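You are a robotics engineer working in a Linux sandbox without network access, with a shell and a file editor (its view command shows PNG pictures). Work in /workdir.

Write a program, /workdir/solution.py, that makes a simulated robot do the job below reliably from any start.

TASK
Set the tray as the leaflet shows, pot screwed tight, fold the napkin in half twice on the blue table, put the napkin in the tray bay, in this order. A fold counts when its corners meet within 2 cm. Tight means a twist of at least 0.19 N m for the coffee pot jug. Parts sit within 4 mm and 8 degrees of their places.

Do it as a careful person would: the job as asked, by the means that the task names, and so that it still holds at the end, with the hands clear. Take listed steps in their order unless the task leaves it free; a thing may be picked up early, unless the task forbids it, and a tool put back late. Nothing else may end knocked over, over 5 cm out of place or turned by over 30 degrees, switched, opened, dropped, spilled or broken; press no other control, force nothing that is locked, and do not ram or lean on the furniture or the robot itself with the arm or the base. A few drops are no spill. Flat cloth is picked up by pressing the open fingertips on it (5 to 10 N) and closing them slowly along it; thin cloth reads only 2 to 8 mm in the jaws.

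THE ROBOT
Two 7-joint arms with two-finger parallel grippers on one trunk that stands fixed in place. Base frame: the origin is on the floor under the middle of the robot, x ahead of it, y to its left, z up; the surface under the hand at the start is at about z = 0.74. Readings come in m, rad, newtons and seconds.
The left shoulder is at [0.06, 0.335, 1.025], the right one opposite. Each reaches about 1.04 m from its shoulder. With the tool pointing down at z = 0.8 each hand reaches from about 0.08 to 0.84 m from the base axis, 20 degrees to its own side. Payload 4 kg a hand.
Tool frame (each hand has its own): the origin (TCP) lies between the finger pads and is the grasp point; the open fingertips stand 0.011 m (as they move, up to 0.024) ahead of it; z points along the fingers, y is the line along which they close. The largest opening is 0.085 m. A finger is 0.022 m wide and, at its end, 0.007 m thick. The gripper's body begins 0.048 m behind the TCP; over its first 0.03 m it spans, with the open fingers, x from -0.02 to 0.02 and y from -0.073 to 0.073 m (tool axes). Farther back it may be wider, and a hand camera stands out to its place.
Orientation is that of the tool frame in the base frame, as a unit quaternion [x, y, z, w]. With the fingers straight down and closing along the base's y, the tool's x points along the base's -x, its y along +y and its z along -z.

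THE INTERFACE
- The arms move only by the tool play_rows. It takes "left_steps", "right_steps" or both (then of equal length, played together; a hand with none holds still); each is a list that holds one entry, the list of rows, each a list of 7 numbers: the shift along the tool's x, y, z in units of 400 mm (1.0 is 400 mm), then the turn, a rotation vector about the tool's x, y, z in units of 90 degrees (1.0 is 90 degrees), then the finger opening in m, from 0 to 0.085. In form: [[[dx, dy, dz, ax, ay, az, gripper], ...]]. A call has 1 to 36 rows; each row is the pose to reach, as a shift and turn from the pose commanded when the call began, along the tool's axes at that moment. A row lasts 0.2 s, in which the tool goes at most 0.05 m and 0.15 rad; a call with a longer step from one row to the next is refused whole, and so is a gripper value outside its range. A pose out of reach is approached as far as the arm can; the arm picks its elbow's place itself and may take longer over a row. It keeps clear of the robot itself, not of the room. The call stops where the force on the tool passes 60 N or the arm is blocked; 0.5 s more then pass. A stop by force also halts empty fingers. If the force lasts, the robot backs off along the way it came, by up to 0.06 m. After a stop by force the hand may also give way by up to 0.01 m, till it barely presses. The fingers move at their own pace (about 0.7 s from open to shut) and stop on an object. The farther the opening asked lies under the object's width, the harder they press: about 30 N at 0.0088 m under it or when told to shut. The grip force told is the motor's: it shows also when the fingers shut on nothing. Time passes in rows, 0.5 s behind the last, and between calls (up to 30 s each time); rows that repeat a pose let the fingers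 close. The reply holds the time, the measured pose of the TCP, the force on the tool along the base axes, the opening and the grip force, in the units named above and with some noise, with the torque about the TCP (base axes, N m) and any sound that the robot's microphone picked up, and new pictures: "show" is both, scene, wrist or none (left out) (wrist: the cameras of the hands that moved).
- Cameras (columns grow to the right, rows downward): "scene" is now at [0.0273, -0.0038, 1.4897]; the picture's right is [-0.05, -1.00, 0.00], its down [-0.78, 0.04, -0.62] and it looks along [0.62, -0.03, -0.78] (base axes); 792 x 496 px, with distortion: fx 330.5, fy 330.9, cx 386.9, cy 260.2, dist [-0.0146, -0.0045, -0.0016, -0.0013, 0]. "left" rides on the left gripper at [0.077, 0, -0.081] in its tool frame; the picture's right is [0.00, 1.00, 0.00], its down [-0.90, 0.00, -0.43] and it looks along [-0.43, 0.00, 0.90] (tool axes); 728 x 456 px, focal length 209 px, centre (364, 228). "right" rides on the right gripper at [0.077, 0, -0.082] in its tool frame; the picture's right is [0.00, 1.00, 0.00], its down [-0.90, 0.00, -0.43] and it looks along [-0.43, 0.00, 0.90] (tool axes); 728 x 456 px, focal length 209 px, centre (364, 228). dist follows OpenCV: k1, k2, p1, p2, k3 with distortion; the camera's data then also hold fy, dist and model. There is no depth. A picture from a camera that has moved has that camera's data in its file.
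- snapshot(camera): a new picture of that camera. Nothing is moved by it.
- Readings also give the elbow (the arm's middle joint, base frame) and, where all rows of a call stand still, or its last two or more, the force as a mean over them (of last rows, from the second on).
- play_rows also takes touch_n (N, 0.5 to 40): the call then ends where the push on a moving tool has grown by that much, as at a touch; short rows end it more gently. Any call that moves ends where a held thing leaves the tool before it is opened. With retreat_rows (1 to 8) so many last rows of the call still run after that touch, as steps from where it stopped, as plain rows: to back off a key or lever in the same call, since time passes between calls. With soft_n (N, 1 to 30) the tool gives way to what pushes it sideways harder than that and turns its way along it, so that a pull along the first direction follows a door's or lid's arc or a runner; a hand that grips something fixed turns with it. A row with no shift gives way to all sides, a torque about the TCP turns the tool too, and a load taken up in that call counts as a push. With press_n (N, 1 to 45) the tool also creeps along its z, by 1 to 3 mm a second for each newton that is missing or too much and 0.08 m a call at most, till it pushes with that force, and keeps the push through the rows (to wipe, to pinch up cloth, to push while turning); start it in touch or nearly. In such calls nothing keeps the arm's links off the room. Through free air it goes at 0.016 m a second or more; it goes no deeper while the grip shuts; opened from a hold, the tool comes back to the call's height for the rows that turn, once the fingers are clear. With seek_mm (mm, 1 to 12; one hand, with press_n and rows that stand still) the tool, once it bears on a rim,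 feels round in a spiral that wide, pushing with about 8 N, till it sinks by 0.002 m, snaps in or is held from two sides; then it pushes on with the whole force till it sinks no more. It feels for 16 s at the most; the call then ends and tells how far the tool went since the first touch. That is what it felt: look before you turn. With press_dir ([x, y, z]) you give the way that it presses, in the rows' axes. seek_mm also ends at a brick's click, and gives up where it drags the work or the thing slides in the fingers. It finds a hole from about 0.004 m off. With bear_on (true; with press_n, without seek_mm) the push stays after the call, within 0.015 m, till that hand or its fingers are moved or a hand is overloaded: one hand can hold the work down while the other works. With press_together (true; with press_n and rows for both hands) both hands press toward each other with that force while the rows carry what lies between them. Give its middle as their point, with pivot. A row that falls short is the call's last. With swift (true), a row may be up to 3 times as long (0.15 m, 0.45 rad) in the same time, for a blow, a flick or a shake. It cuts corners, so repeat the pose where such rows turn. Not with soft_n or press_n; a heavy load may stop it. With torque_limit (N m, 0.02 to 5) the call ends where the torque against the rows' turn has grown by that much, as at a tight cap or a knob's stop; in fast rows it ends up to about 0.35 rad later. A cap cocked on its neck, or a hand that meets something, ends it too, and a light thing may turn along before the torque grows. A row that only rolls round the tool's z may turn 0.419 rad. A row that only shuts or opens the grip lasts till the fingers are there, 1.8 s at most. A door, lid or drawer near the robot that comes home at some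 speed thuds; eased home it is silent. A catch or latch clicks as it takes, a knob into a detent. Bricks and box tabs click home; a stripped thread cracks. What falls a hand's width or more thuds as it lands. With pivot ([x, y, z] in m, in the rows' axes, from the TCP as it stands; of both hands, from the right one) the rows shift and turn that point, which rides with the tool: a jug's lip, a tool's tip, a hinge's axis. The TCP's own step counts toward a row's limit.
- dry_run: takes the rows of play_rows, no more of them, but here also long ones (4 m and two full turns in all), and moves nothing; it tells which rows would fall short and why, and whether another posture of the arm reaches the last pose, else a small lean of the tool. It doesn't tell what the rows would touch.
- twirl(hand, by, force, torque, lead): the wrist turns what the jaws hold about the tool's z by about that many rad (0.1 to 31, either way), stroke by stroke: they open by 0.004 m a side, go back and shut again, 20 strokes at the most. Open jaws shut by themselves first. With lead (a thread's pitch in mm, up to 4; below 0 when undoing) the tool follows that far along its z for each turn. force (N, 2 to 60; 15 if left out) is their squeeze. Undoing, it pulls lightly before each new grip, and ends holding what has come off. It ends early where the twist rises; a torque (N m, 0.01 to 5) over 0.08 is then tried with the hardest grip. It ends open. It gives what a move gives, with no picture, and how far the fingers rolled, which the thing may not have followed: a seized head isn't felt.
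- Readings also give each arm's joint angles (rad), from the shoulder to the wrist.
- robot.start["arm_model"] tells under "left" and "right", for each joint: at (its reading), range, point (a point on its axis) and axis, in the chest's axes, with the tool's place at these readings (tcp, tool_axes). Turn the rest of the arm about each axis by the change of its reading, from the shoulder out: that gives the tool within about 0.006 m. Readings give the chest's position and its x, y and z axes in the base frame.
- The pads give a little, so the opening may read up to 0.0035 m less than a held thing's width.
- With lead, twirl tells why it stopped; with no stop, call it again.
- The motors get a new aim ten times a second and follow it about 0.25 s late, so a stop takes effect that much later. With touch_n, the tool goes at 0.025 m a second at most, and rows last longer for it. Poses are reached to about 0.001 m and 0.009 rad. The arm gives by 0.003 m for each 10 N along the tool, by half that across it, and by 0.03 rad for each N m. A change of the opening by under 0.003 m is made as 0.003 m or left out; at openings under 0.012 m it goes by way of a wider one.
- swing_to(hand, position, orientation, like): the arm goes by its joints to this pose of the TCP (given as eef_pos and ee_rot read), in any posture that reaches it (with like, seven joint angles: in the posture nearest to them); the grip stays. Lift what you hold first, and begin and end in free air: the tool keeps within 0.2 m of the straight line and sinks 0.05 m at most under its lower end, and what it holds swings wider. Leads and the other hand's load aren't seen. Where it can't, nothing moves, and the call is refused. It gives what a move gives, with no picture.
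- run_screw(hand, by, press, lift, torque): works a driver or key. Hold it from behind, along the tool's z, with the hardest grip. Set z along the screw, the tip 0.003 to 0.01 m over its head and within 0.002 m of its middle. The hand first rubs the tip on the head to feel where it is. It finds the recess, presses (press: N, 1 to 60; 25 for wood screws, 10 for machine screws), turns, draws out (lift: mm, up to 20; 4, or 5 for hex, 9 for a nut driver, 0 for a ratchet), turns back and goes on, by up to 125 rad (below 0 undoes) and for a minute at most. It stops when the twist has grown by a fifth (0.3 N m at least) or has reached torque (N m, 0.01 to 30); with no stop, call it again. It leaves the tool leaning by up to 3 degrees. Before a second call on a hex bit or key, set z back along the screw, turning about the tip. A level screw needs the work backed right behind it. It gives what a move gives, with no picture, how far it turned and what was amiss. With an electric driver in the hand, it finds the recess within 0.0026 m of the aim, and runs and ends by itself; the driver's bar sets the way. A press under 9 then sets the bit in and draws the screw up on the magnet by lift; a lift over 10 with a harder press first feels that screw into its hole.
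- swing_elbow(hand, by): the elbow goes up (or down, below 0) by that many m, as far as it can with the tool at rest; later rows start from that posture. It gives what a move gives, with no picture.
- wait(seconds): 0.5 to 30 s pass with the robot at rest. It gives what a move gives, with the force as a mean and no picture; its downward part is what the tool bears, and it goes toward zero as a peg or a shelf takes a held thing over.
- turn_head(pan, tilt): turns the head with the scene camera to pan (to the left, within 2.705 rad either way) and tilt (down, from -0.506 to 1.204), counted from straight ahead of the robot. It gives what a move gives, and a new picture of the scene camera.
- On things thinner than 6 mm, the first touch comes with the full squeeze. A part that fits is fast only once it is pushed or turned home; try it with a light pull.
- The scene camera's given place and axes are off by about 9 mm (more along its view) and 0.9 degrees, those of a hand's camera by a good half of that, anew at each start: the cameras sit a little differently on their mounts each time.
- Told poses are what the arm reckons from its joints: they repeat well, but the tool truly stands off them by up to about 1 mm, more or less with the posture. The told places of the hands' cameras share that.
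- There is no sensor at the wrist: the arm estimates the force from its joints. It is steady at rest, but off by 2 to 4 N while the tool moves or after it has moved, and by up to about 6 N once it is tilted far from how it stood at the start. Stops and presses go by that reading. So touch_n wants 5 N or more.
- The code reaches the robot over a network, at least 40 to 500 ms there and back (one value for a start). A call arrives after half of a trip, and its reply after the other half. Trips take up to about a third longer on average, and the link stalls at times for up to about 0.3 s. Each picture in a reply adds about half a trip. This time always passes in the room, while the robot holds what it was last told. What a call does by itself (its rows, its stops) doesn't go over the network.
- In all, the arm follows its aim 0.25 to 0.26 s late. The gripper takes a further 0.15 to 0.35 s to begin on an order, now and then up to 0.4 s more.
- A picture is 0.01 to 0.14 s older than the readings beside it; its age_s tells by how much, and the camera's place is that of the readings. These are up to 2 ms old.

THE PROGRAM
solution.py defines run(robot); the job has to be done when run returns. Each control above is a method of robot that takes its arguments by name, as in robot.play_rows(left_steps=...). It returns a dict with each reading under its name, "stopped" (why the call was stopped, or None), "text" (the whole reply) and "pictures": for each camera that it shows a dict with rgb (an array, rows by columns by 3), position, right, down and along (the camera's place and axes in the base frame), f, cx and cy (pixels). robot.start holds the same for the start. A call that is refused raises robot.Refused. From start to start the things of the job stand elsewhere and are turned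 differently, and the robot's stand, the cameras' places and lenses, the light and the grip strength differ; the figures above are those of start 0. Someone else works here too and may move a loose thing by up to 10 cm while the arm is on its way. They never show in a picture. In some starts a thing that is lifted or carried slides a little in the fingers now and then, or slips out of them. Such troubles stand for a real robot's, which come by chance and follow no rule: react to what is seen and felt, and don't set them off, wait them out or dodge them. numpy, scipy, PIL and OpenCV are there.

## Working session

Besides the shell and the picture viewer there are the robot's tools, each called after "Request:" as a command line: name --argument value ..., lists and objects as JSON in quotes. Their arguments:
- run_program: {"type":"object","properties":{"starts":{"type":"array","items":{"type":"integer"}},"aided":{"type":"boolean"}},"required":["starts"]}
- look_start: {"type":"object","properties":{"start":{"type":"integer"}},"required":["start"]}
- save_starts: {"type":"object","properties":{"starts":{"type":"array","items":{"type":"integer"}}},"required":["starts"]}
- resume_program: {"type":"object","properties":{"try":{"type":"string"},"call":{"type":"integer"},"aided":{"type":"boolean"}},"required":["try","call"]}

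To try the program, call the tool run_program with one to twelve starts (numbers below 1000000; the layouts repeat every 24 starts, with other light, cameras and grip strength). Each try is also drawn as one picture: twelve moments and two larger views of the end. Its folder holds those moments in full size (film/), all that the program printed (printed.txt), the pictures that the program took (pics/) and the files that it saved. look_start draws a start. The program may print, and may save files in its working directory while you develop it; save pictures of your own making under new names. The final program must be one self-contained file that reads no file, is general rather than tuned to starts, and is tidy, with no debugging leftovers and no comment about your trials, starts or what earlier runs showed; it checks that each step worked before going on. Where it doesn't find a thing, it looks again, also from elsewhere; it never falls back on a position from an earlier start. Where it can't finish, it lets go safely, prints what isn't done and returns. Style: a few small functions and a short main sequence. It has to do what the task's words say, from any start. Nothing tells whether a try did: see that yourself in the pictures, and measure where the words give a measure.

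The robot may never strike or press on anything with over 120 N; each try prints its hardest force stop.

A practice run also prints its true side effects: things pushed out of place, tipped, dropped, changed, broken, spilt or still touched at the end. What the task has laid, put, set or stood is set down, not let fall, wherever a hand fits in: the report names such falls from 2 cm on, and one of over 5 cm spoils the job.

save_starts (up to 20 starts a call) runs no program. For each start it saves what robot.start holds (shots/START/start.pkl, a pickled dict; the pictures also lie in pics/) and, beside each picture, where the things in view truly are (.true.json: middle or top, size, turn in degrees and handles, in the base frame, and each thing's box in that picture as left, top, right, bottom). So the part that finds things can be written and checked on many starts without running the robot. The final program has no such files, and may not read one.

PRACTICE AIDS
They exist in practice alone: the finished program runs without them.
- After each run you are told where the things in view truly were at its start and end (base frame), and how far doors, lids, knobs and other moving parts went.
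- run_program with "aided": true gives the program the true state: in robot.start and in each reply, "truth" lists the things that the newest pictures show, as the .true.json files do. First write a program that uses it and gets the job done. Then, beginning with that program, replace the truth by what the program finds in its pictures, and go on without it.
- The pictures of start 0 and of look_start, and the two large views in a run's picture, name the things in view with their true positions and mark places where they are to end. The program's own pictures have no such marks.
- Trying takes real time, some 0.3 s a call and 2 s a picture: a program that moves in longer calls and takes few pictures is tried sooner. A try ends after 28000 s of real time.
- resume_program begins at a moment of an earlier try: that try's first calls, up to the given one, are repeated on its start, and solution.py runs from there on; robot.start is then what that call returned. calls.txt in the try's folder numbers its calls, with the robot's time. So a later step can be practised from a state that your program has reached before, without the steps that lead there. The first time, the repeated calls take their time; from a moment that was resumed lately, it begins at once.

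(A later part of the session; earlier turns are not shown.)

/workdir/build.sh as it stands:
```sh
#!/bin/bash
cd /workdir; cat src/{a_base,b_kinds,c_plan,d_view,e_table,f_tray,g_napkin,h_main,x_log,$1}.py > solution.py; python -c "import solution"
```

```bash
cd /workdir; cat src/g_napkin.py; cat dev/exp.sh; ls src dev
```

```text
# ---------------------------------------------------------------- the napkin

def napkin_corners(views, middle, height):
    """The far left, near left, near right and far right corners of the napkin's outline; None if it does not show."""
    cells = lattice(level(middle, TABLE + height), (0.36, 0.36, 0), 0.0015)[:, :, 0]
    yellow = np.any([(tints @ [0.3, -1, -1] > 0.25) & (tints[..., 2] < -0.5)
                     for tints in (view.tints(cells) for view in views)], 0)
    cloth = cells[largest_patch(ndimage.binary_closing(ndimage.binary_opening(yellow), np.ones((13, 13))))]
    if len(cloth) < 3000:
        return None
    heading = wrap(np.radians(cv2.minAreaRect(np.float32(cloth[:, :2]))[2]), np.pi / 2)
    corners = []
    for ways in toward(heading + np.pi / 2 * np.add.outer(range(4), [0, 1])):
        spans = cloth @ ways.T
        near = abs(spans - spans[spans.sum(1).argmax()]).max(1) < 0.025
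        corners.append((spans[near].max(0) + 0.0005) @ ways)
    return np.array(corners)


def find_napkin(arms, middle, height=0.002):
    """The napkin's corners as these hands see them, from where they are or else from farther off."""
    for _ in range(3):
        corners = napkin_corners([View(arm) for arm in arms], middle, height)
        if corners is not None:
            return corners
        move({arm: [(arm.p + 0.05 * UP - 0.03 * X, arm.R, arm.grip)] for arm in arms})
    raise Failed("the napkin is not to be seen")


def by_tips(tips, axes, grips):
    """The tool's poses that put its fingertips at these places, with the same or as many axes and openings."""
    tips = np.reshape(tips, (-1, 3))
    axes, grips = np.broadcast_to(axes, (len(tips), 3, 3)), np.broadcast_to(grips, len(tips))
    return [(tip - R[:, 2] * tip_reach(grip), R, grip) for tip, R, grip in zip(tips, axes, grips)]


def slide_napkin(arm, table, corners, goal):
    """Presses the open fingertips on the flat napkin and draws it to the goal, square to the table."""
    middle, yaw = corners.mean(0), bearing(corners[0] + corners[3] - corners[1] - corners[2])
    lead = 0.11 * unit(goal - middle)
    R = facing(wrap(bearing(lead) + 0.8, np.pi) - 0.8, 0)
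    travel(arm, *by_tips(middle + lead + 0.79 * UP, R, OPEN)[0], table.posts())
    arm.go(arm.p - (arm.tip[2] - 0.745) * UP, step=0.02)
    move({arm: [(arm.p, arm.R, OPEN)] * 3}, press_n=5)
    shares = line(0, 1, 30)
    spins = turn(-yaw * np.outer(shares, UP))
    tips = middle + np.outer(shares, goal - middle) + spins @ (arm.tip - middle)
    move({arm: by_tips(tips, spins @ arm.R, OPEN)}, press_n=5)
    arm.go(arm.p + 0.05 * UP)


def pinch(spots):
    """Pinches up flat cloth with both hands at once. True if both hold it."""
    for rises in ([0.035], [0.022, 0.012, 0.003, 0.001, 0]):
        move({arm: by_tips(spot + np.outer(np.add(rises, 0.742 + 0.011 * abs(R[2, 0])), UP), R, 0.042)
              for arm, (spot, R) in spots.items()})
    widths = [0.042] * 3 + [*line(0.042, 0.012, 9)] + [0.0] * 2
    move({arm: [(arm.p, arm.R, width) for width in widths] for arm in spots}, press_n=7)
    log('pinch', np.array([arm.width for arm in spots]))
    return all(0.001 < arm.width < 0.007 for arm in spots)


def hoist(arms, shift, spin, count):
    """Lifts held cloth, straight up at first."""
    shares = line(0, 1, count)[:, None]
    move({arm: by_tips(arm.tip + shift * shares ** [2, 2, 1], turn(spin * shares) @ arm.R, 0) for arm in arms})


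def lay(arms, way, hang, floor, last):
    """Lays down cloth that hangs so far from the hands, drawing it out along the way, to the height `last`."""
    first = arms[0].tip[2] - floor
    curve = np.r_[line([0, first], [0.01, hang + 0.008], 2), line([0.01, hang + 0.008], [0.055, hang - 0.016], 5),
                  line([0.055, hang - 0.016], [sweep_of(hang, last), last], 12)]
    move({arm: by_tips(level(arm.tip, floor) + curve @ [way, UP], arm.R, 0) for arm in arms})


def sweep_of(hang, last):
    """How far the hands go along the table while they lay down cloth that hangs so far."""
    return 0.055 + 1.12 * (hang - 0.016 - last)


def let_go(arms, opening=0.024):
    """Opens the fingers a little and draws them off the cloth."""
    poses = {}
    for arm in arms:
        back = arm.tip - 0.035 * arm.R[:, 2]
        tips = [*[arm.tip] * 4, *line(arm.tip, back, 3), back + 0.06 * UP - 0.03 * X]
        poses[arm] = by_tips(tips, arm.R, [0.012, 0.018] + [opening] * 6)
    move(poses)


def sideways(heading, side, lean=0.6):
    """Tool axes with the fingers tipped toward the heading, one under the other, and the camera to that side."""
    return frame(toward(heading + side * np.pi / 2), lean * toward(heading))


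def scoop(arm, edge, y, heading, side, layers):
    """Grips all the layers of cloth that hang over the table's edge at this y, with one finger under them."""
    way, R = toward(heading), sideways(heading, side)
    across = R[:, 1] * np.sign(R[2, 1])
    under = np.array([edge - 0.002 - 0.011 * abs(way[1]), y, TABLE])
    out, low, high, half = under - 0.045 * way, -0.03 * UP, 0.005 * UP, across * OPEN / 2
    move({arm: by_tips(out + 0.02 * UP + half, R, OPEN)})
    for further in (0.002, 0.007, 0.012):
        bite = under + high + (0.002 * layers + further) * way
        tips = np.r_[line(arm.tip - half, out + low, 3), line(out + low, under + low, 3),
                     line(under + low, under + high, 5), line(under + high, bite, 3)]
        move({arm: by_tips(tips + half, R, OPEN)})
        widths = np.r_[np.linspace(0.075, 0.012, 8), 0, 0]
        move({arm: by_tips(bite + np.outer([OPEN, *widths[:-1]], across / 2), R, widths)})
        log('scooped', np.array([arm.width]))
        if 0.0007 * layers < arm.width < 0.008:
            return
        widths = line(0.003, OPEN, 8)
        move({arm: by_tips(bite + np.outer(widths, across / 2), R, widths) + by_tips(under + high + half, R, OPEN)})
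    raise Failed("the napkin's corners could not be gripped")


def pat(arm, spot, R):
    """Presses the folded napkin flat near its corners, lightly and with closed fingertips."""
    move({arm: by_tips([spot + 0.06 * UP, spot + 0.02 * UP], R, 0)})
    move({arm: by_tips(spot + 0.003 * UP, R, 0)}, step=0.006)
    arm.go(press_n=4)
    log('pat', arm.tip - spot, arm.force)
    arm.go(arm.p + 0.04 * UP, step=0.01)


def check_size(corners, depth, width, what):
    sides = norm(corners - np.roll(corners, -1, 0))
    if abs(sides - [depth, width] * 2).max() > 0.035:
        raise Failed(what)


def flip(ends):
    """Turns the held end of the strip over, each hand rolling half a turn on its way to its end (tip, axes)."""
    rows, poses = np.arange(1, 37)[:, None], {}
    marks = [0, 3, 12, 25, 28, 34, 36]
    roll, gone = np.interp(rows, [0, 25], [0, np.pi]), np.interp(rows, marks, [0, 0.07, 0.24, 0.45, 0.62, 0.96, 1])
    rise = np.interp(rows, marks, [0, 0.04, 0.075, 0.095, 0.095, 0.02, 0])
    for arm, (tip, R) in ends.items():
        axis = arm.R[:, 2] * np.sign(arm.R[0, 2])
        rest = turn_between(turn(np.pi * axis) @ arm.R, R)
        tips = arm.tip + (tip - arm.tip) * gone + rise * UP - arm.side * 0.008 * np.sin(roll) * X
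        poses[arm] = by_tips(tips, turn(rest * gone) @ turn(roll * axis) @ arm.R, 0)
    return move(poses, swivel=0.149)


def edge_pinches(left, right, corners):
    """Where and how the hands pinch the middles of the napkin's left and right edges."""
    a, b = corners[:2].mean(0), corners[2:].mean(0)
    along = unit(a - b)
    near = 0.0012 * np.cross(UP, along)
    return {left: (a - 0.016 * along + near, frame(-along, 0 * X)),
            right: (b + 0.016 * along + near, frame(along, 0.2 * along))}


def take_napkin(left, right, table, goal):
    """Pinches the flat napkin at both ends of its middle line, first drawing it nearer if need be."""
    corners = table.napkin
    for arm, place in ((left, [0.5, 0.4, 1.02]), (right, [0.48, -0.08, 1.02])):
        travel(arm, np.array(place), facing(-0.8 * arm.side, 0.1), OPEN, table.posts())
        arm.swing(arm.p, facing(-1.5 * arm.side, 0.1), POSTURE[:6] + [0.8])
    for _ in range(6):
        corners = find_napkin([left, right], corners.mean(0)); check('flat', corners)
        spots = edge_pinches(left, right, corners)
        hovers = {arm: by_tips(spot + 0.87 * UP, R, 0.042) for arm, (spot, R) in spots.items()}
        poses = [(arm, p - drop * UP, R) for arm, [(p, R, _)] in hovers.items() for drop in (0, 0.11)]
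        if not all(arm.reaches(p, R) and clearances(p + hand_points(0.042) @ R.T, table.posts()).min() > 0.008
                   for arm, p, R in poses):
            slide_napkin(left, table, corners, goal)
            left.go(level(goal, 1.0) + 0.15 * Y, frame(-Y, 0 * X))
            continue
        for arm, [pose] in hovers.items():
            travel(arm, *pose, table.posts())
        corners = find_napkin([left, right], corners.mean(0)); check('hover', corners)
        if pinch(edge_pinches(left, right, corners)):
            return
        let_go([left, right], 0.042)
    raise Failed("the napkin could not be pinched up")


def fold_first(left, right, spine):
    """Lifts the napkin by its middle line and lays it down doubled, with the fold's middle at `spine`."""
    arms, span = (left, right), left.tip - right.tip
    hoist(arms, 0.1 * UP - 0.03 * X, 0 * X, 5)
    square = turn(0.15 * Y) @ turn((np.pi / 2 - bearing(span)) * UP)
    start = spine - sweep_of(0.129, 0.008) * X + 0.912 * UP
    move({arm: by_tips(start + arm.side * norm(span) / 2 * Y, square @ arm.R, 0) for arm in arms}, step=0.025)
    lay(arms, X, 0.129, TABLE, 0.008)
    let_go([right])
    move({left: by_tips(left.tip, frame(-Y, -0.5 * X), 0)}, swivel=0.08)


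def fold_second(left, right, table, spine):
    """Turns the strip's left end over onto its right end: the left hand has the fold, the right takes the corners."""
    ends = []
    for aside in (-0.205, 0.065):
        right.go(level(spine, 0.88) - 0.115 * X + aside * Y, frame(Y, 0.25 * Y))
        ends.append(find_napkin([right], spine, 0.001))
    _, held, lying, _ = corners = np.r_[ends[1][:2], ends[0][2:]]; check('strip', corners)
    check_size(corners, 0.14, 0.303, "the napkin's first fold has gone awry")
    # The nearer the table's edge, the more the hand must come in aslant to keep the arm off the trunk.
    slant = np.interp(table.edge, [0.37, 0.455], [0.25, 0.03])
    right.swing(level(spine, 0.87) - 0.16 * X, sideways(slant, -1), like=[0.7, 1.1, -0.9, 1.5, 1.7, 1.1, 2.7])
    scoop(right, table.edge, held[1] - 0.017, slant, -1, 2)
    across = unit(held - lying)
    ahead, heading = np.cross(across, UP), 2 * bearing(across) - np.pi - slant

    def mirrored(tip, further, beyond, height):
        way = 2 * (tip - (held + lying) / 2) @ across + beyond
        return level(tip - way * across + further * ahead, TABLE + height)

    flip({left: (mirrored(left.tip, 0.001, 0.005, 0.016), frame(across, -0.25 * ahead)),
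          right: (mirrored(right.tip, 0.005, -0.001, 0.014), sideways(heading, 1))})
    log('flipped', np.array([left.width, right.width]))
    aside = [*[right.tip] * 4, *line(right.tip, right.tip - 0.035 * across + 0.003 * UP, 5)]
    move({left: by_tips([left.tip] * 9, left.R, [0.012, 0.018] + [0.024] * 7), right: by_tips(aside, right.R, 0.012)})
    let_go([left, right])
    left.go(np.array([0.55, 0.4, 0.95]))
    pat(right, np.array([table.edge + 0.018, lying[1] + 0.025, TABLE]), frame(Y, 0 * X))
    right.go(level(lying, 0.92) + 0.05 * X, frame(Y, 0.25 * Y))
    corners = find_napkin([right], lying); check('square', corners)
    check_size(corners, 0.145, 0.145, "the napkin's second fold has gone awry")
    return corners


def put_in_bay(arm, table):
    """Takes the folded napkin by its four corners and lays it in the tray's bay."""
    corners = table.napkin
    heading = bearing(corners[0] - corners[2])
    way, bay = toward(heading), level(table.bay())
    arm.swing(corners[2] - 0.02 * way + 0.86 * UP, sideways(heading, 1), like=[0.1, 1.25, -1.2, 2.3, 2.2, 1.2, -0.3])
    scoop(arm, table.edge, corners[2, 1] + 0.018, heading, 1, 4)
    hoist([arm], 0.27 * UP + 0.12 * way, 0.18 * np.cross(UP, way), 14)
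    way, R = toward(table.heading + np.pi / 4), sideways(table.heading + np.pi / 4, 1, 0.42)
    start = bay + (sweep_of(0.19, 0.014) - 0.073) * way + 0.97 * UP
    move({arm: by_tips([table.edge + 0.04, bay[1], 1.0], R, 0)}, step=0.03)
    move({arm: by_tips(start, R, 0)}, step=0.02)
    lay([arm], -way, 0.19, TRAY_FLOOR, 0.014)
    let_go([arm], 0.03)
    pat(arm, table.bay() - 0.07 * way, facing(0, 0.1))
    arm.go(bay - 0.07 * X + 0.95 * UP, facing(0, 0.2), OPEN)
    corners = find_napkin([arm], bay, 0.014); check('bay', corners, bay)
    if abs((corners - bay) @ turn(table.heading * UP)).max() > 0.11:
        raise Failed("the napkin does not lie within the bay")


def fold_napkin(left, right, table):
    """Folds the napkin twice, so that its corners end just over the table's front edge."""
    spine = np.array([table.edge + 0.114, max(table.tray[1] + 0.36, 0.16), 0])
    take_napkin(left, right, table, spine + 0.06 * X + 0.01 * Y)
    fold_first(left, right, spine)
    table.napkin = fold_second(left, right, table, spine)


#!/bin/bash
cd /workdir; ./build.sh y_exp; echo "PLAN = '''$1'''" >> solution.py; python -c "import solution"
dev:
base.py
c0.py
c1.py
c2.py
c3.py
c4.py
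c5.py
c6.py
c7.py
c7lib.py
c8.py
ds.py
e1.py
e2.py
e3.py
e4.py
e5.py
exp.sh
f1.py
f2.py
f3.py
f3.sh
f4.py
f5.py
g1.py
g2.py
g3.py
g4.py
geo.py
h1.py
k0.py
k1.py
k2.py
k3.py
k4.py
k5.py
k6.py
k7.py
k8.py
k9.py
kin.py
m1.py
m2.py
m3.py
meas.py
mid.sh
mont.py
off.py
p1.py
p10.py
p11.py
p12.py
p13.py
p14.py
p15.py
p1b.py
p2.py
p2b.py
p3.py
p3b.py
p4.py
p5.py
p5b.py
p6.py
p7.py
p8.py
p9.py
pm.py
q1.py
q2.py
q3.py
q4.py
q5.py
r1.py
s1.py
s2.py
s3.py
s4.py
s5.py
s6.py
s7.py
s8.py
sub.py
t1.py
t10.py
t11.py
t12.py
t13.py
t14.py
t2.py
t3.py
t4.py
t5.py
t6.py
t7.py
t8.py
t9.py
tab.py
tab2.py
tab3.py
u0.py
u1.py
u2.py
u3.py

src:
a_base.py
b_kinds.py
c_plan.py
d_view.py
e_table.py
f_tray.py
g_napkin.py
h_main.py
x_aided.py
x_log.py
y_cloth.py
y_drop.py
y_exp.py
y_full.py
y_mid.py
y_quick.py
y_slip.py
y_tray.py
```

```bash
cd /workdir; grep -B3 -A3 "NOT OK" runs/080_start1203/log.txt | cut -c1-220; echo; grep "NOT OK" runs/077_*/log.txt runs/069_*/log.txt | cut -c1-200; echo; cat src/y_exp.py
```

```text
0 {'again': [], 'ex': [0, -0.035, 0.003, 0.012, 0, 0], 'en': 5, 'pat': [0.018, 0.025], 'head': None, 'inplane': 0, 'adv': 0.006, 'inset': 0.017, 'lean': 0.6, 'w': 0.012, 'L': [0.001, 0.004, 0.016], 'R': [0.004, -0.002, 0
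44 pinch [3.7 4.4]
69 NOT OK right [-1.9 -8.7 5.8] [0.96 1.24 -0.8 0.99 1.45 1.3 2.87] None
75 scooped [2.4]
88 exit 0.0119
100 pat [0.6 -0.3 2.8] [-0.4 -0.6 3.7]

runs/077_start1218/log.txt:66 NOT OK left [-1.8 1.2 -4.1] [-0.34 0.82 -0.69 1.44 0.56 1.08 1.08] right [-1.1 -2.2 -7.7] [0.17 1.06 -0.88 1.04 0.64 1.17 0.72] None
runs/077_start1227/log.txt:75 NOT OK right [-1.3 -8.6 4.7] [0.96 1.24 -0.81 0.99 1.45 1.3 2.87] None
runs/077_start1251/log.txt:69 NOT OK right [-1.9 -10.1 5.1] [0.96 1.25 -0.82 0.98 1.46 1.31 2.87] None
runs/069_start1203/log.txt:71 NOT OK right [-2.1 -6.5 4.3] [0.96 1.25 -0.82 0.98 1.46 1.31 2.87] None
runs/069_start1219/log.txt:117 NOT OK right [1.8 2.1 -7.9] [0.18 0.9 -1.48 1.35 1.19 1.33 0.8] None
runs/069_start1227/log.txt:74 NOT OK right [-1.9 -10.1 5.7] [0.96 1.24 -0.82 1 1.47 1.31 2.86] None
runs/069_start1251/log.txt:76 NOT OK right [-0.6 -7.9 5] [0.96 1.24 -0.81 0.98 1.45 1.3 2.87] None
runs/069_start1275/log.txt:73 NOT OK right [-1.1 -10 5.6] [0.96 1.24 -0.82 1 1.47 1.31 2.87] None

V = {}
def truth(arm):
    for cam in (arm.name, 'scene'):
        arm.robot.snapshot(camera=cam); t = [t for t in LAST['truth'] if t['name'] == 'napkin']
        if t: return t[0]
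def probe(arm, tag):
    t = truth(arm)
    if not t: return
    C = np.array(t['own_corners'])
    open('probe.txt', 'a').write(json.dumps(dict(tag=tag, C=C.tolist(), box=t['corners'], top=t['top_z'], order=[2, 1, 0, 3], edge=LAST['edge'], tips=[a.tip.tolist() for a in ARMS], w=[a.width for a in ARMS], V={k: np.array(v).tolist() for k, v in V.items()})) + '\n')
    return C
def spy_on(name, before=False):
    f = globals()[name]
    def g(*a, **k):
        if before: probe(ARMS[1], name + '0')
        r = f(*a, **k); probe(ARMS[1], name); return r
    globals()[name] = g
class Table:
    def __init__(s, robot):
        T = {t['name']: t for t in robot.start['truth']}
        c = T['tray bay']['top']; s.tray = np.array([c[0], c[1] + 0.082, TRAY_FLOOR]); s.edge = c[0] - 0.2655; s.heading = 0.0
        s.napkin = np.array(T['napkin']['own_corners'])[[3, 0, 1, 2]] * [1, 1, 0]
        s.p = np.array([(*t['centre'][:2], 0.04, t['centre'][2] + t['size'][2] / 2) for t in T.values() if t['name'] in TRUE.values()])
    def posts(s): return s.p
    def bay(s): return s.tray - 0.082 * Y
def find_napkin(arms, middle, height=0):
    t = truth(arms[0]); C = np.array(t['own_corners']) * [1, 1, 0]
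    if t['lies_open'] > 0.9: return C[[3, 0, 1, 2]]
    c = np.array([C[:, 0].mean() - 0.002, (C[:, 1].mean() + C[:, 1].min()) / 2, 0]); return c + 0.145 * np.array([X + Y, Y, 0 * X, X])
def check(*a): pass

def scoop(arm, edge, y, heading, side, layers):
    way, R = toward(heading), sideways(heading, side)
    across = R[:, 1] * np.sign(R[2, 1])
    under = np.array([edge - 0.002 - 0.011 * abs(way[1]), y, TABLE])
    out, low, high, half = under - 0.045 * way, -0.03 * UP, 0.005 * UP, across * OPEN / 2
    move({arm: by_tips(out + 0.02 * UP + half, R, OPEN)})
    for further in (0.002, 0.007, 0.012):
        bite = under + high + (0.002 * layers + further + (V['adv'] - 0.006) * (layers == 2)) * way
        tips = np.r_[line(arm.tip - half, out + low, 3), line(out + low, under + low, 3),
                     line(under + low, under + high, 5), line(under + high, bite, 3)]
        move({arm: by_tips(tips + half, R, OPEN)})
        widths = np.r_[np.linspace(0.075, 0.012, 8), 0, 0]
        move({arm: by_tips(bite + np.outer([OPEN, *widths[:-1]], across / 2), R, widths)})
        log('scooped', np.array([arm.width]))
        if 0.0007 * layers < arm.width < 0.008:
            return
        print('regrip', end=' ')
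        widths = line(0.003, OPEN, 8)
        move({arm: by_tips(bite + np.outer(widths, across / 2), R, widths) + by_tips(under + high + half, R, OPEN)})
    raise Failed("the napkin's corners could not be gripped")

def flip(ends):
    n = V['n']; rows, poses = np.arange(1, n + 1)[:, None] * 36 / n, {}
    roll, gone, rise = (np.interp(rows, *V[k]) for k in ('roll', 'gone', 'rise')); roll = roll * np.pi
    for arm, (tip, R) in ends.items():
        axis = arm.R[:, 2] * np.sign(arm.R[0, 2])
        rest = turn_between(turn(np.pi * axis) @ arm.R, R)
        tips = arm.tip + (tip - arm.tip) * gone + rise * UP - arm.side * V['slack'] * np.sin(roll) * X
        poses[arm] = by_tips(tips, turn(rest * gone) @ turn(roll * axis) @ arm.R, 0)
    cuts = [0, *V['stops'], n]
    for a, b in zip(cuts, cuts[1:]):
        move({arm: p[a:b] for arm, p in poses.items()}, swivel=0.149)
        if V['stops']: probe(ARMS[1], 'row%d' % b)

def fold_second(left, right, table, spine):
    slant = V.get('slant') or np.interp(table.edge, [0.37, 0.455], [0.25, 0.03])
    right.go(level(spine, 0.88) - 0.115 * X + 0.065 * Y, frame(Y, 0.25 * Y))
    right.swing(level(spine, 0.87) - 0.16 * X, sideways(slant, -1), like=[0.7, 1.1, -0.9, 1.5, 1.7, 1.1, 2.7])
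    C = probe(right, 'scoop0'); held, lying = level(C[[0, 3]].mean(0)) + [-0.001, 0.0015, 0], level(C[1:3].mean(0)) + [0.001, -0.001, 0]
    scoop(right, table.edge, held[1] - V['inset'], slant, -1, 2)
    across = unit(held - lying)
    ahead, heading = np.cross(across, UP), 2 * bearing(across) - np.pi - slant
    def mirrored(tip, further, beyond, height):
        way = 2 * (tip - (held + lying) / 2) @ across + beyond
        return level(tip - way * across + further * ahead, TABLE + height)
    lean = np.interp(table.edge, [0.355, 0.455], [0.6, V['lean']])
    flip({left: (mirrored(left.tip, *V['L']), frame(across, -0.25 * ahead)),
          right: (mirrored(right.tip, *V['R']), turn((V.get('over', slant) - slant) * (0.83 * ahead - 0.44 * UP)) @ sideways(heading, 1, lean))})
    goal = {a: (a.tip.copy(), a.R.copy()) for a in (left, right)}
    base = C[1:3].mean(0)
    for k in V['again']:
        C = probe(right, 'look'); shift = level(C[1:3].mean(0) - base)
        way = np.array([[0, 0]] + BACK + PROF[k]) / 1000
        curve = np.concatenate([line(a, b, max(1, int(round(norm(b - a) / 0.018)))) for a, b in zip(way, way[1:])])
        move({a: by_tips(tip + shift * np.minimum(line(0, 2, len(curve)), 1)[:, None] + curve @ [across, UP], R, 0) for a, (tip, R) in goal.items()})
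    if V['again']: probe(right, 'look')
    dx, dy, dz, w, anchor, hold = V['ex']
    up = right.R[:, 1] * np.sign(right.R[2, 1])
    start = right.tip + anchor * (w - 0.012) / 2 * up
    end = start + dx * ahead + dy * across + dz * UP
    opens = [*line(right.tip, start, 4), start]
    aside = [*opens, *line(start, end, V['en'])]
    ws = [*line(0.012, w, 4)] + [w] * (len(aside) - 4) if w > 0.012 else w
    paths = {right: by_tips(aside, right.R, ws)}
    if not hold: paths[left] = by_tips([left.tip] * len(aside), left.R, [0.012, 0.018] + [0.024] * (len(aside) - 2))
    move(paths); log('exit', right.width)
    if hold:
        probe(right, 'out'); right.go(right.p - 0.01 * X + 0.06 * UP); let_go([left])
    else: let_go([left, right], max(w, 0.024))
    left.go(np.array([0.55, 0.4, 0.95]))
    pat(right, np.array([table.edge + V['pat'][0], lying[1] + V['pat'][1], TABLE]), frame(Y, 0 * X))
    return find_napkin([right], lying)

BACK = [[35, 35], [100, 75], [170, 75]]
PROF = [[[148, 95], [102, 95], [11, 20], [5, 10], [0, 0]],
        [[102, 80], [20, 14], [8, 3], [0, 0]],
        [[135, 100], [95, 100], [45, 40], [18, 6], [8, 0], [0, 0]],
        [[140, 110], [110, 115], [70, 75], [25, 15], [10, 3], [0, 0]]]
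M = [0, 3, 12, 25, 28, 34, 36]
V.update(again=[], ex=[0, -0.035, 0.003, 0.012, 0, 0], en=5, pat=[0.018, 0.025], head=None, inplane=0, adv=0.006, inset=0.017, lean=0.6, w=0.012, L=[0.001, 0.005, 0.016], R=[0.005, -0.001, 0.014], bay=0, n=36, stops=[], pin=None, slack=0.008,
         roll=([0, 25], [0, 1]), gone=(M, [0, 0.07, 0.24, 0.45, 0.62, 0.96, 1]), rise=(M, [0, 0.04, 0.075, 0.095, 0.095, 0.02, 0]))
for _n in ('let_go', 'flip', 'pat', 'scoop'): spy_on(_n)
ARMS = []
def run(robot):
    d = dice(robot); pick = lambda *a: a[d.integers(len(a))]
    exec(PLAN, dict(V=V, M=M, pick=pick, apex=lambda a: (M, [0, 0.04, min(a - 0.01, 0.075), a, a, 0.017, 0])))
    robot = Spy(robot); left, right = Arm(robot, 'left'), Arm(robot, 'right'); log(V); ARMS.extend([left, right])
    try:
        table = Table(robot); LAST['edge'] = table.edge
        right.unwind(); fold_napkin(left, right, table)
        if V.get('bay'): right.go(right.p + 0.1 * UP); put_in_bay(right, table)
    except Failed as e: print('FAILED', e)
```

```bash
cd /workdir; cat src/a_base.py; cat src/x_log.py
```

```text
"""Sets the coffee tray, folds the napkin twice and lays it in the tray's bay.

The hands' cameras survey the table and calibrate themselves. The right hand then brings each part to its seat,
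looking before the grip, in the grip and after letting go, and screws the jug tight. Both hands fold the napkin
so that its corners end just over the table's edge, where a finger can get under them.

Lengths are in metres and angles in radians, in the robot's base frame, unless millimetres are named.
"""
import copy
import functools
import warnings
from collections import namedtuple

import cv2
import numpy as np
from scipy import ndimage, signal
from scipy.optimize import least_squares
from scipy.spatial import distance
from scipy.spatial.transform import Rotation

warnings.filterwarnings("ignore", "All-NaN")

X, Y, UP = np.eye(3)
TABLE = 0.74
OPEN = 0.085
POSTURE = [-0.3, 0.8, -1.0, 1.5, 0.8, 1.0, -0.7]  # joint angles with the elbow out and the camera on top


class Failed(Exception):
    """A step could not be done."""


# ---------------------------------------------------------------- geometry

def norm(v):
    return np.linalg.norm(v, axis=-1)


def unit(v):
    return v / norm(v)[..., None]


def level(p, z=0.0):
    """The point above or below p at the height z."""
    return np.array([p[0], p[1], z])


def line(start, end, count):
    """So many even steps from the start to the end."""
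    return np.linspace(start, end, count + 1)[1:]


def toward(angle):
    """The level unit vector (or vectors) with this bearing."""
    return np.stack([np.cos(angle), np.sin(angle), 0.0 * angle], -1)


def bearing(v):
    return np.arctan2(v[1], v[0])


def wrap(angle, period=2 * np.pi):
    return (angle + period / 2) % period - period / 2


def turn(vector):
    return Rotation.from_rotvec(vector).as_matrix()


def turn_between(a, b):
    return Rotation.from_matrix(b @ a.T).as_rotvec()


def tilt_of(axis):
    """The turn vector that takes the vertical to this axis."""
    return np.cross(UP, axis) / np.sinc(np.arccos(min(axis[2], 1)) / np.pi)


def frame(camera, lean):
    """Tool axes: fingers down with the camera toward `camera`, then tipped toward `lean` by its length."""
    x = unit(level(camera))
    return turn(np.cross(lean, UP)) @ np.column_stack([x, np.cross(x, UP), -UP])


def facing(heading, lean):
    """Tool axes with the camera on top and the fingers tipped toward the heading."""
    return frame(toward(heading), lean * toward(heading))


def tip_reach(opening):
    """How far the fingertips stand ahead of the TCP."""
    return np.sqrt(0.057 ** 2 - max(opening / 2 - 0.0063, 0) ** 2) - 0.033


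# ---------------------------------------------------------------- arms

class Arm:
    """One arm with its latest readings.

    p and R are the tool's place and axes, grip is the opening last asked for, load is the part in the fingers,
    and shift and twist tell how its camera sits off its told place.
    """

    def __init__(self, robot, name):
        self.robot, self.name = robot, name
        self.side = 1 if name == "left" else -1
        self.shoulder = np.array([0.06, 0.335 * self.side, 1.025])
        self.shift, self.twist = np.zeros((2, 3))
        self.grip, self.load = OPEN, None
        self.read(robot.start)

    def read(self, reply):
        p, R = np.array(reply[self.name + "_eef_pos"]), Rotation.from_quat(reply[self.name + "_ee_rot"]).as_matrix()
        if self.load:
            self.load.follow(self.p, p, R @ self.R.T)
        self.p, self.R, self.width = p, R, reply[self.name + "_gripper_width"]
        self.force, self.torque = np.array([reply[self.name + "_wrist_force"], reply[self.name + "_torque"]])
        self.holds = reply[self.name + "_grip_force"] > 2
        self.wrist_flipped = reply[self.name + "_joint angles"][5] < 0.1

    @property
    def tip(self):
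        return self.p + self.R[:, 2] * tip_reach(self.width)

    def row(self, p, R, grip):
        shift, spin = self.R.T @ (p - self.p), self.R.T @ turn_between(self.R, R)
        return [*(shift / 0.4).tolist(), *(spin / (np.pi / 2)).tolist(), float(grip)]

    def reaches(self, p, R):
        """Whether the wrist is within the arm's reach, and clear of the trunk, with the tool at this pose."""
        wrist = p - 0.31 * R[:, 2]
        return 0.29 < norm(wrist - self.shoulder) < 0.722 and wrist[0] > 0.27

    def go(self, p=None, R=None, grip=None, **options):
        pose = (self.p if p is None else p, self.R if R is None else R, self.grip if grip is None else grip)
        return move({self: [pose]}, **options)

    def swing(self, p, R, like):
        """Goes by the joints to a pose in free air, in the posture nearest to `like`."""
        for _ in range(4):
            try:
                return self.read(self.robot.swing_to(hand=self.name, position=p.tolist(), like=like,
                                                     orientation=Rotation.from_matrix(R).as_quat().tolist()))
            except self.robot.Refused:
                self.go(self.p + 0.02 * UP, turn(0.3 * self.side * UP) @ self.R)
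        raise Failed(f"the {self.name} arm finds no way to its next pose")

    def unwind(self):
        """Rises and swings back to its usual posture, with the elbow out."""
        self.go(level(self.p, max(self.p[2], 1.0)))
        self.swing(np.array([0.5, 0.3 * self.side, 1.02]), facing(0, 0.2), POSTURE)


def move(paths, step=0.04, swivel=0.13, **options):
    """Plays a list of (place, axes, opening) for each arm, together. True unless it was stopped."""
    arms, poses = list(paths), [[(arm.p, arm.R, arm.grip) for arm in paths]]
    for goals in zip(*paths.values()):
        legs = [(p, q - p, R, turn_between(R, S), grip) for (p, R, _), (q, S, grip) in zip(poses[-1], goals)]
        count = 1 + int(max(max(norm(shift) / step, norm(spin) / swivel) for _, shift, _, spin, _ in legs))
        for share in np.arange(1, count + 1) / count:
            poses.append([(p + shift * share, turn(spin * share) @ R, grip) for p, shift, R, spin, grip in legs])
    for first in range(1, len(poses), 36):
        batch = poses[first:first + 36]
        rows = {arm.name + "_steps": [[arm.row(*pose[i]) for pose in batch]] for i, arm in enumerate(arms)}
        reply = arms[0].robot.play_rows(**rows, **options)
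        for arm, pose in zip(arms, batch[-1]):
            arm.read(reply)
            arm.grip = pose[2]
        short = max(norm(arm.p - pose[0]) for arm, pose in zip(arms, batch[-1])) > 0.008
        if reply["stopped"] or (short and "press_n" not in options):
            return False
    return True


import json
TRUE = dict(zip([k.name for k in KINDS], ['coffee pot boiler', 'coffee funnel', 'filter gasket', 'coffee pot jug', 'coffee pot lid', 'blue sugar bowl', 'sugar bowl lid', 'demitasse']))
REC, LAST = [], {'truth': []}
def fmt(x):
    if isinstance(x, np.ndarray): return '[' + ' '.join(f'{v:.4g}' for v in (np.round(x * 1e3, 1) if abs(x).max() < 0.03 else np.round(x, 3)).ravel()) + ']'
    return f'{round(x, 4):.4g}' if isinstance(x, float) else str(x)
def log(*a): open('log.txt', 'a').write(f"{LAST['r']['time']:.0f} " + ' '.join(map(fmt, a)) + '\n')
_move, _read, _view = move, Arm.read, View.__init__
def move(paths, **kw):
    ok = _move(paths, **kw)
    if not ok and ('touch_n' not in kw or not LAST['r']['stopped']): log('NOT OK', *[x for a, p in paths.items() for x in (a.name, a.p - p[-1][0], np.round(LAST['r'][a.name + '_joint angles'], 2))], LAST['r']['stopped'])
    return ok
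def read(s, r): LAST['r'] = r; return _read(s, r)
class Spy:
    def __init__(s, robot): s.robot = robot
    def __getattr__(s, n): return getattr(s.robot, n)
    def snapshot(s, camera):
        r = LAST['snap'] = s.robot.snapshot(camera=camera); LAST['truth'] = r.get('truth', []); return r
def view(s, arm):
    _view(s, arm); import sys
    REC.append(dict(tag=sys._getframe(1).f_code.co_name, t=LAST['r']['time'], cam=arm.name, position=list(map(float, s.told_eye)), p=arm.p.tolist(), R=arm.R.tolist(), w=arm.width, truth=LAST['truth'], cal=[arm.shift.tolist(), arm.twist.tolist()]))
    json.dump(REC, open('rec.json', 'w'))
Arm.read, View.__init__ = read, view
def tfoot(t):
    p = level(t['centre'], t['centre'][2] - t['size'][2] / 2)
    return p - 0.010 * toward(np.radians(t['yaw'])) if 'jug' in t['name'] else p
def compare(name):
    f = getattr(Table, name)
    def g(s, arm, part, *a):
        r = f(s, arm, part, *a); c = [t for t in LAST['truth'] if t['name'] == TRUE[part.kind.name]]
        if c:
            t = min(c, key=lambda t: norm(tfoot(t) - part.foot)); h = part.kind.height / 2 * UP
            tr = [u for u in LAST['truth'] if u['name'] == 'coffee tray']
            log('    ERR', name, part.kind.name, part.foot + turn(part.tilt) @ h - h - tfoot(t), 'tilt', round(np.degrees(norm(part.tilt))), t['tilt'], 'true-tray', np.round((tfoot(t) - level(tr[0]['centre'], TRAY_FLOOR)) * 1e3, 1) if tr else '', 'tray', s.tray - level(tr[0]['centre'], TRAY_FLOOR) if tr else '',
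                *(['handle', round(np.degrees(wrap(part.handle))), t['yaw']] if part.handle is not None else []))
        return r
    setattr(Table, name, g)
for _n in ('find', 'find_held', 'search'): compare(_n)
def mm(x): return '[' + ' '.join(str(int(round(v * 1e3))) for v in np.ravel(x)) + ']'
def check(tag, K, ref=None):
    t = [t for t in LAST['truth'] if t['name'] == 'napkin']
    sides = mm(norm(K - np.roll(K, -1, 0)))
    if not t: return log(tag, 'sides', sides)
    C = np.array(t[0]['own_corners']); S = int(1e3 * max(norm(a - b) for a in C for b in C)); xe = LAST['edge']
    if tag in ('flat', 'hover'): log(tag, 'c', mm(K.mean(0)[:2]), 'sides', sides, 'err', mm([(k - C[norm(C - k).argmin()])[:2] for k in K]), 'top', t[0]['top_z'])
    if tag == 'strip':
        C = C[np.argsort(C[:, 1])]; a, b = C[:2][np.argsort(C[:2, 2])], C[2:][np.argsort(C[2:, 2])]
        s = f"strip top-low R{mm(a[1] - a[0])} L{mm(b[1] - b[0])} over{mm(xe - C[:, 0])} z{mm(C[:, 2] - TABLE)} seen-mean R{mm((K[2] - a.mean(0))[:2])} L{mm((K[1] - b.mean(0))[:2])} sides{sides}"; log(s); LAST['g'] = f"g{mm(a[1] - a[0])}{mm(b[1] - b[0])}"; LAST['C'] = C
        LAST['order'] = [int(norm(np.array(t[0]['own_corners']) - c).argmin()) for c in (*a, *b[::-1])]
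    if tag in ('square', 'bay', 'pushed'):
        C = C[LAST['order']]; D = C - C.mean(0)
        log(f"{tag} S={S} x{mm(D[:, 0])} y{mm(D[:, 1])} z{mm(C[:, 2] - TABLE)} over{mm(xe - C[:, 0].mean())} seen-mean{mm((K[2] - C.mean(0))[:2])} sides{sides} top {t[0]['top_z']}", mm((K - ref)[:, :2]) if ref is not None else '')
        print(tag, S, LAST['g'] if tag == 'square' else '', end=' | ')
def dice(robot): return np.random.default_rng(int(robot.start['pictures']['scene']['f'] * 1000))
```

```bash
cd /workdir; dev/exp.sh "T=[0,3,12,25,28,33,35,36]; V.update(bay=1, over=.41, gone=(T,[0,.07,.24,.45,.62,.944,.98,1]), rise=(T,[0,.04,.073,.087,.087,.018,.009,0]), R=[.004,-.002,.015], L=[.001,.004,.016])"; for r in 080 077; do K=over python dev/t14.py $r; done
```

```text
080 1227 len 134 slack 35 slide   4 top 43 edge 454| after len 134 slide   0 c0  -0   4 c3  14  -4 b  -3   5| S 17 18 0.42
080 1251 len 134 slack 39 slide  -1 top 33 edge 454| after len 138 slide   1 c0  -5   6 c3   0   6 b  -6   7| S 12 15 0.42
080 1266 len 134 slack 37 slide   2 top 42 edge 454| after len 136 slide  -1 c0   3   2 c3  10   2 b  -6   7| S 15 13 0.27
080 1234 len 134 slack 35 slide   0 top 44 edge 404| after len 135 slide  -0 c0  -6   7 c3  10  -7 b  -1   4| S 22 19 0.27
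080 1203 len 138 slack 29 slide  -1 top 41 edge 454| after len 140 slide   0 c0  -4   8 c3   8   6 b  -3   5| S 17 12 0.42
080 1258 len 138 slack 27 slide   0 top 42 edge 404| after len 140 slide   0 c0   2   2 c3  12   2 b  -3   5| S 18 15 0.27
080 1218 len 140 slack 22 slide   3 top 43 edge 454| after len 142 slide   0 c0  -0   2 c3  12   2 b  -3   3| S 17 13 0.27
080 1242 len 140 slack 31 slide  -8 top 41 edge 454| after len 138 slide   2 c0   1 -14 c3   5  -6 b  -4   3| S 16 22 0.27
080 1243 len 141 slack 32 slide -10 top 40 edge 404| after len 141 slide  -4 c0  -5  12 c3   5   7 b  -4   0| S 17 17 0.42
080 1275 len 141 slack 22 slide   0 top 42 edge 454| after len 144 slide   0 c0  -5   8 c3   7   4 b  -2   3| S 14 13 0.27
080 1229 len 142 slack 30 slide  -9 top 40 edge 354| after len 142 slide  -1 c0   4   8 c3  10  10 b  -5   5| S 17 16 0.27
080 1219 len 146 slack 15 slide  -2 top 31 edge 404| after len 148 slide   0 c0   2  -4 c3   4   8 b  -3   5| S 14 16 0.42
077 1243 len 130 slack 47 slide   2 top 41 edge 404| after len 139 slide  -2 c0  -2  -1 c3   8  -2 b -11  12| S 19 14 None
077 1218 len 131 slack 42 slide   2 top 43 edge 454| after len 135 slide   1 c0  -5   0 c3   9  -2 b -12  12| S 17 15 None
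077 1251 len 133 slack 38 slide   0 top 42 edge 454| after len 134 slide  -8 c0  -4  -2 c3   8  -2 b  -3   3| S 19 28 None
077 1227 len 134 slack 41 slide  -2 top 43 edge 454| after len 134 slide  -2 c0  10 -16 c3  12  -8 b  -3   1| S 19 20 None
077 1219 len 137 slack 30 slide   2 top 42 edge 404| after len 142 slide  -0 c0  -6   4 c3   6   2 b  -5   5| S 15 11 None
077 1234 len 140 slack 27 slide  -1 top 43 edge 404| after len 142 slide  -0 c0  -2   6 c3   4   2 b  -2   4| S 11  9 None
077 1229 len 140 slack 27 slide  -3 top 39 edge 354| after len 141 slide   0 c0  -4  11 c3   4   2 b  -3   4| S 16  9 None
077 1203 len 142 slack 21 slide   3 top 44 edge 454| after len 145 slide  -0 c0  -3   3 c3   8   6 b  -6   6| S 17 13 None
077 1258 len 142 slack 16 slide   4 top 35 edge 404| after len 148 slide   0 c0   9   2 c3   6   4 b  -4   4| S 21 33 None
077 1205 len 143 slack 20 slide  -3 top 32 edge 354| after len 146 slide   0 c0  -4  -1 c3   0   6 b  -5   2| S 15 14 None
077 1253 len 144 slack 15 slide  -2 top 38 edge 354| after len 145 slide   0 c0   6  -8 c3  10   3 b  -3   4| S 16 17 None
077 1210 len 146 slack  9 slide   4 top 37 edge 404| after len 148 slide   0 c0  -4   4 c3   8   6 b  -1   3| S 16 16 None
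```

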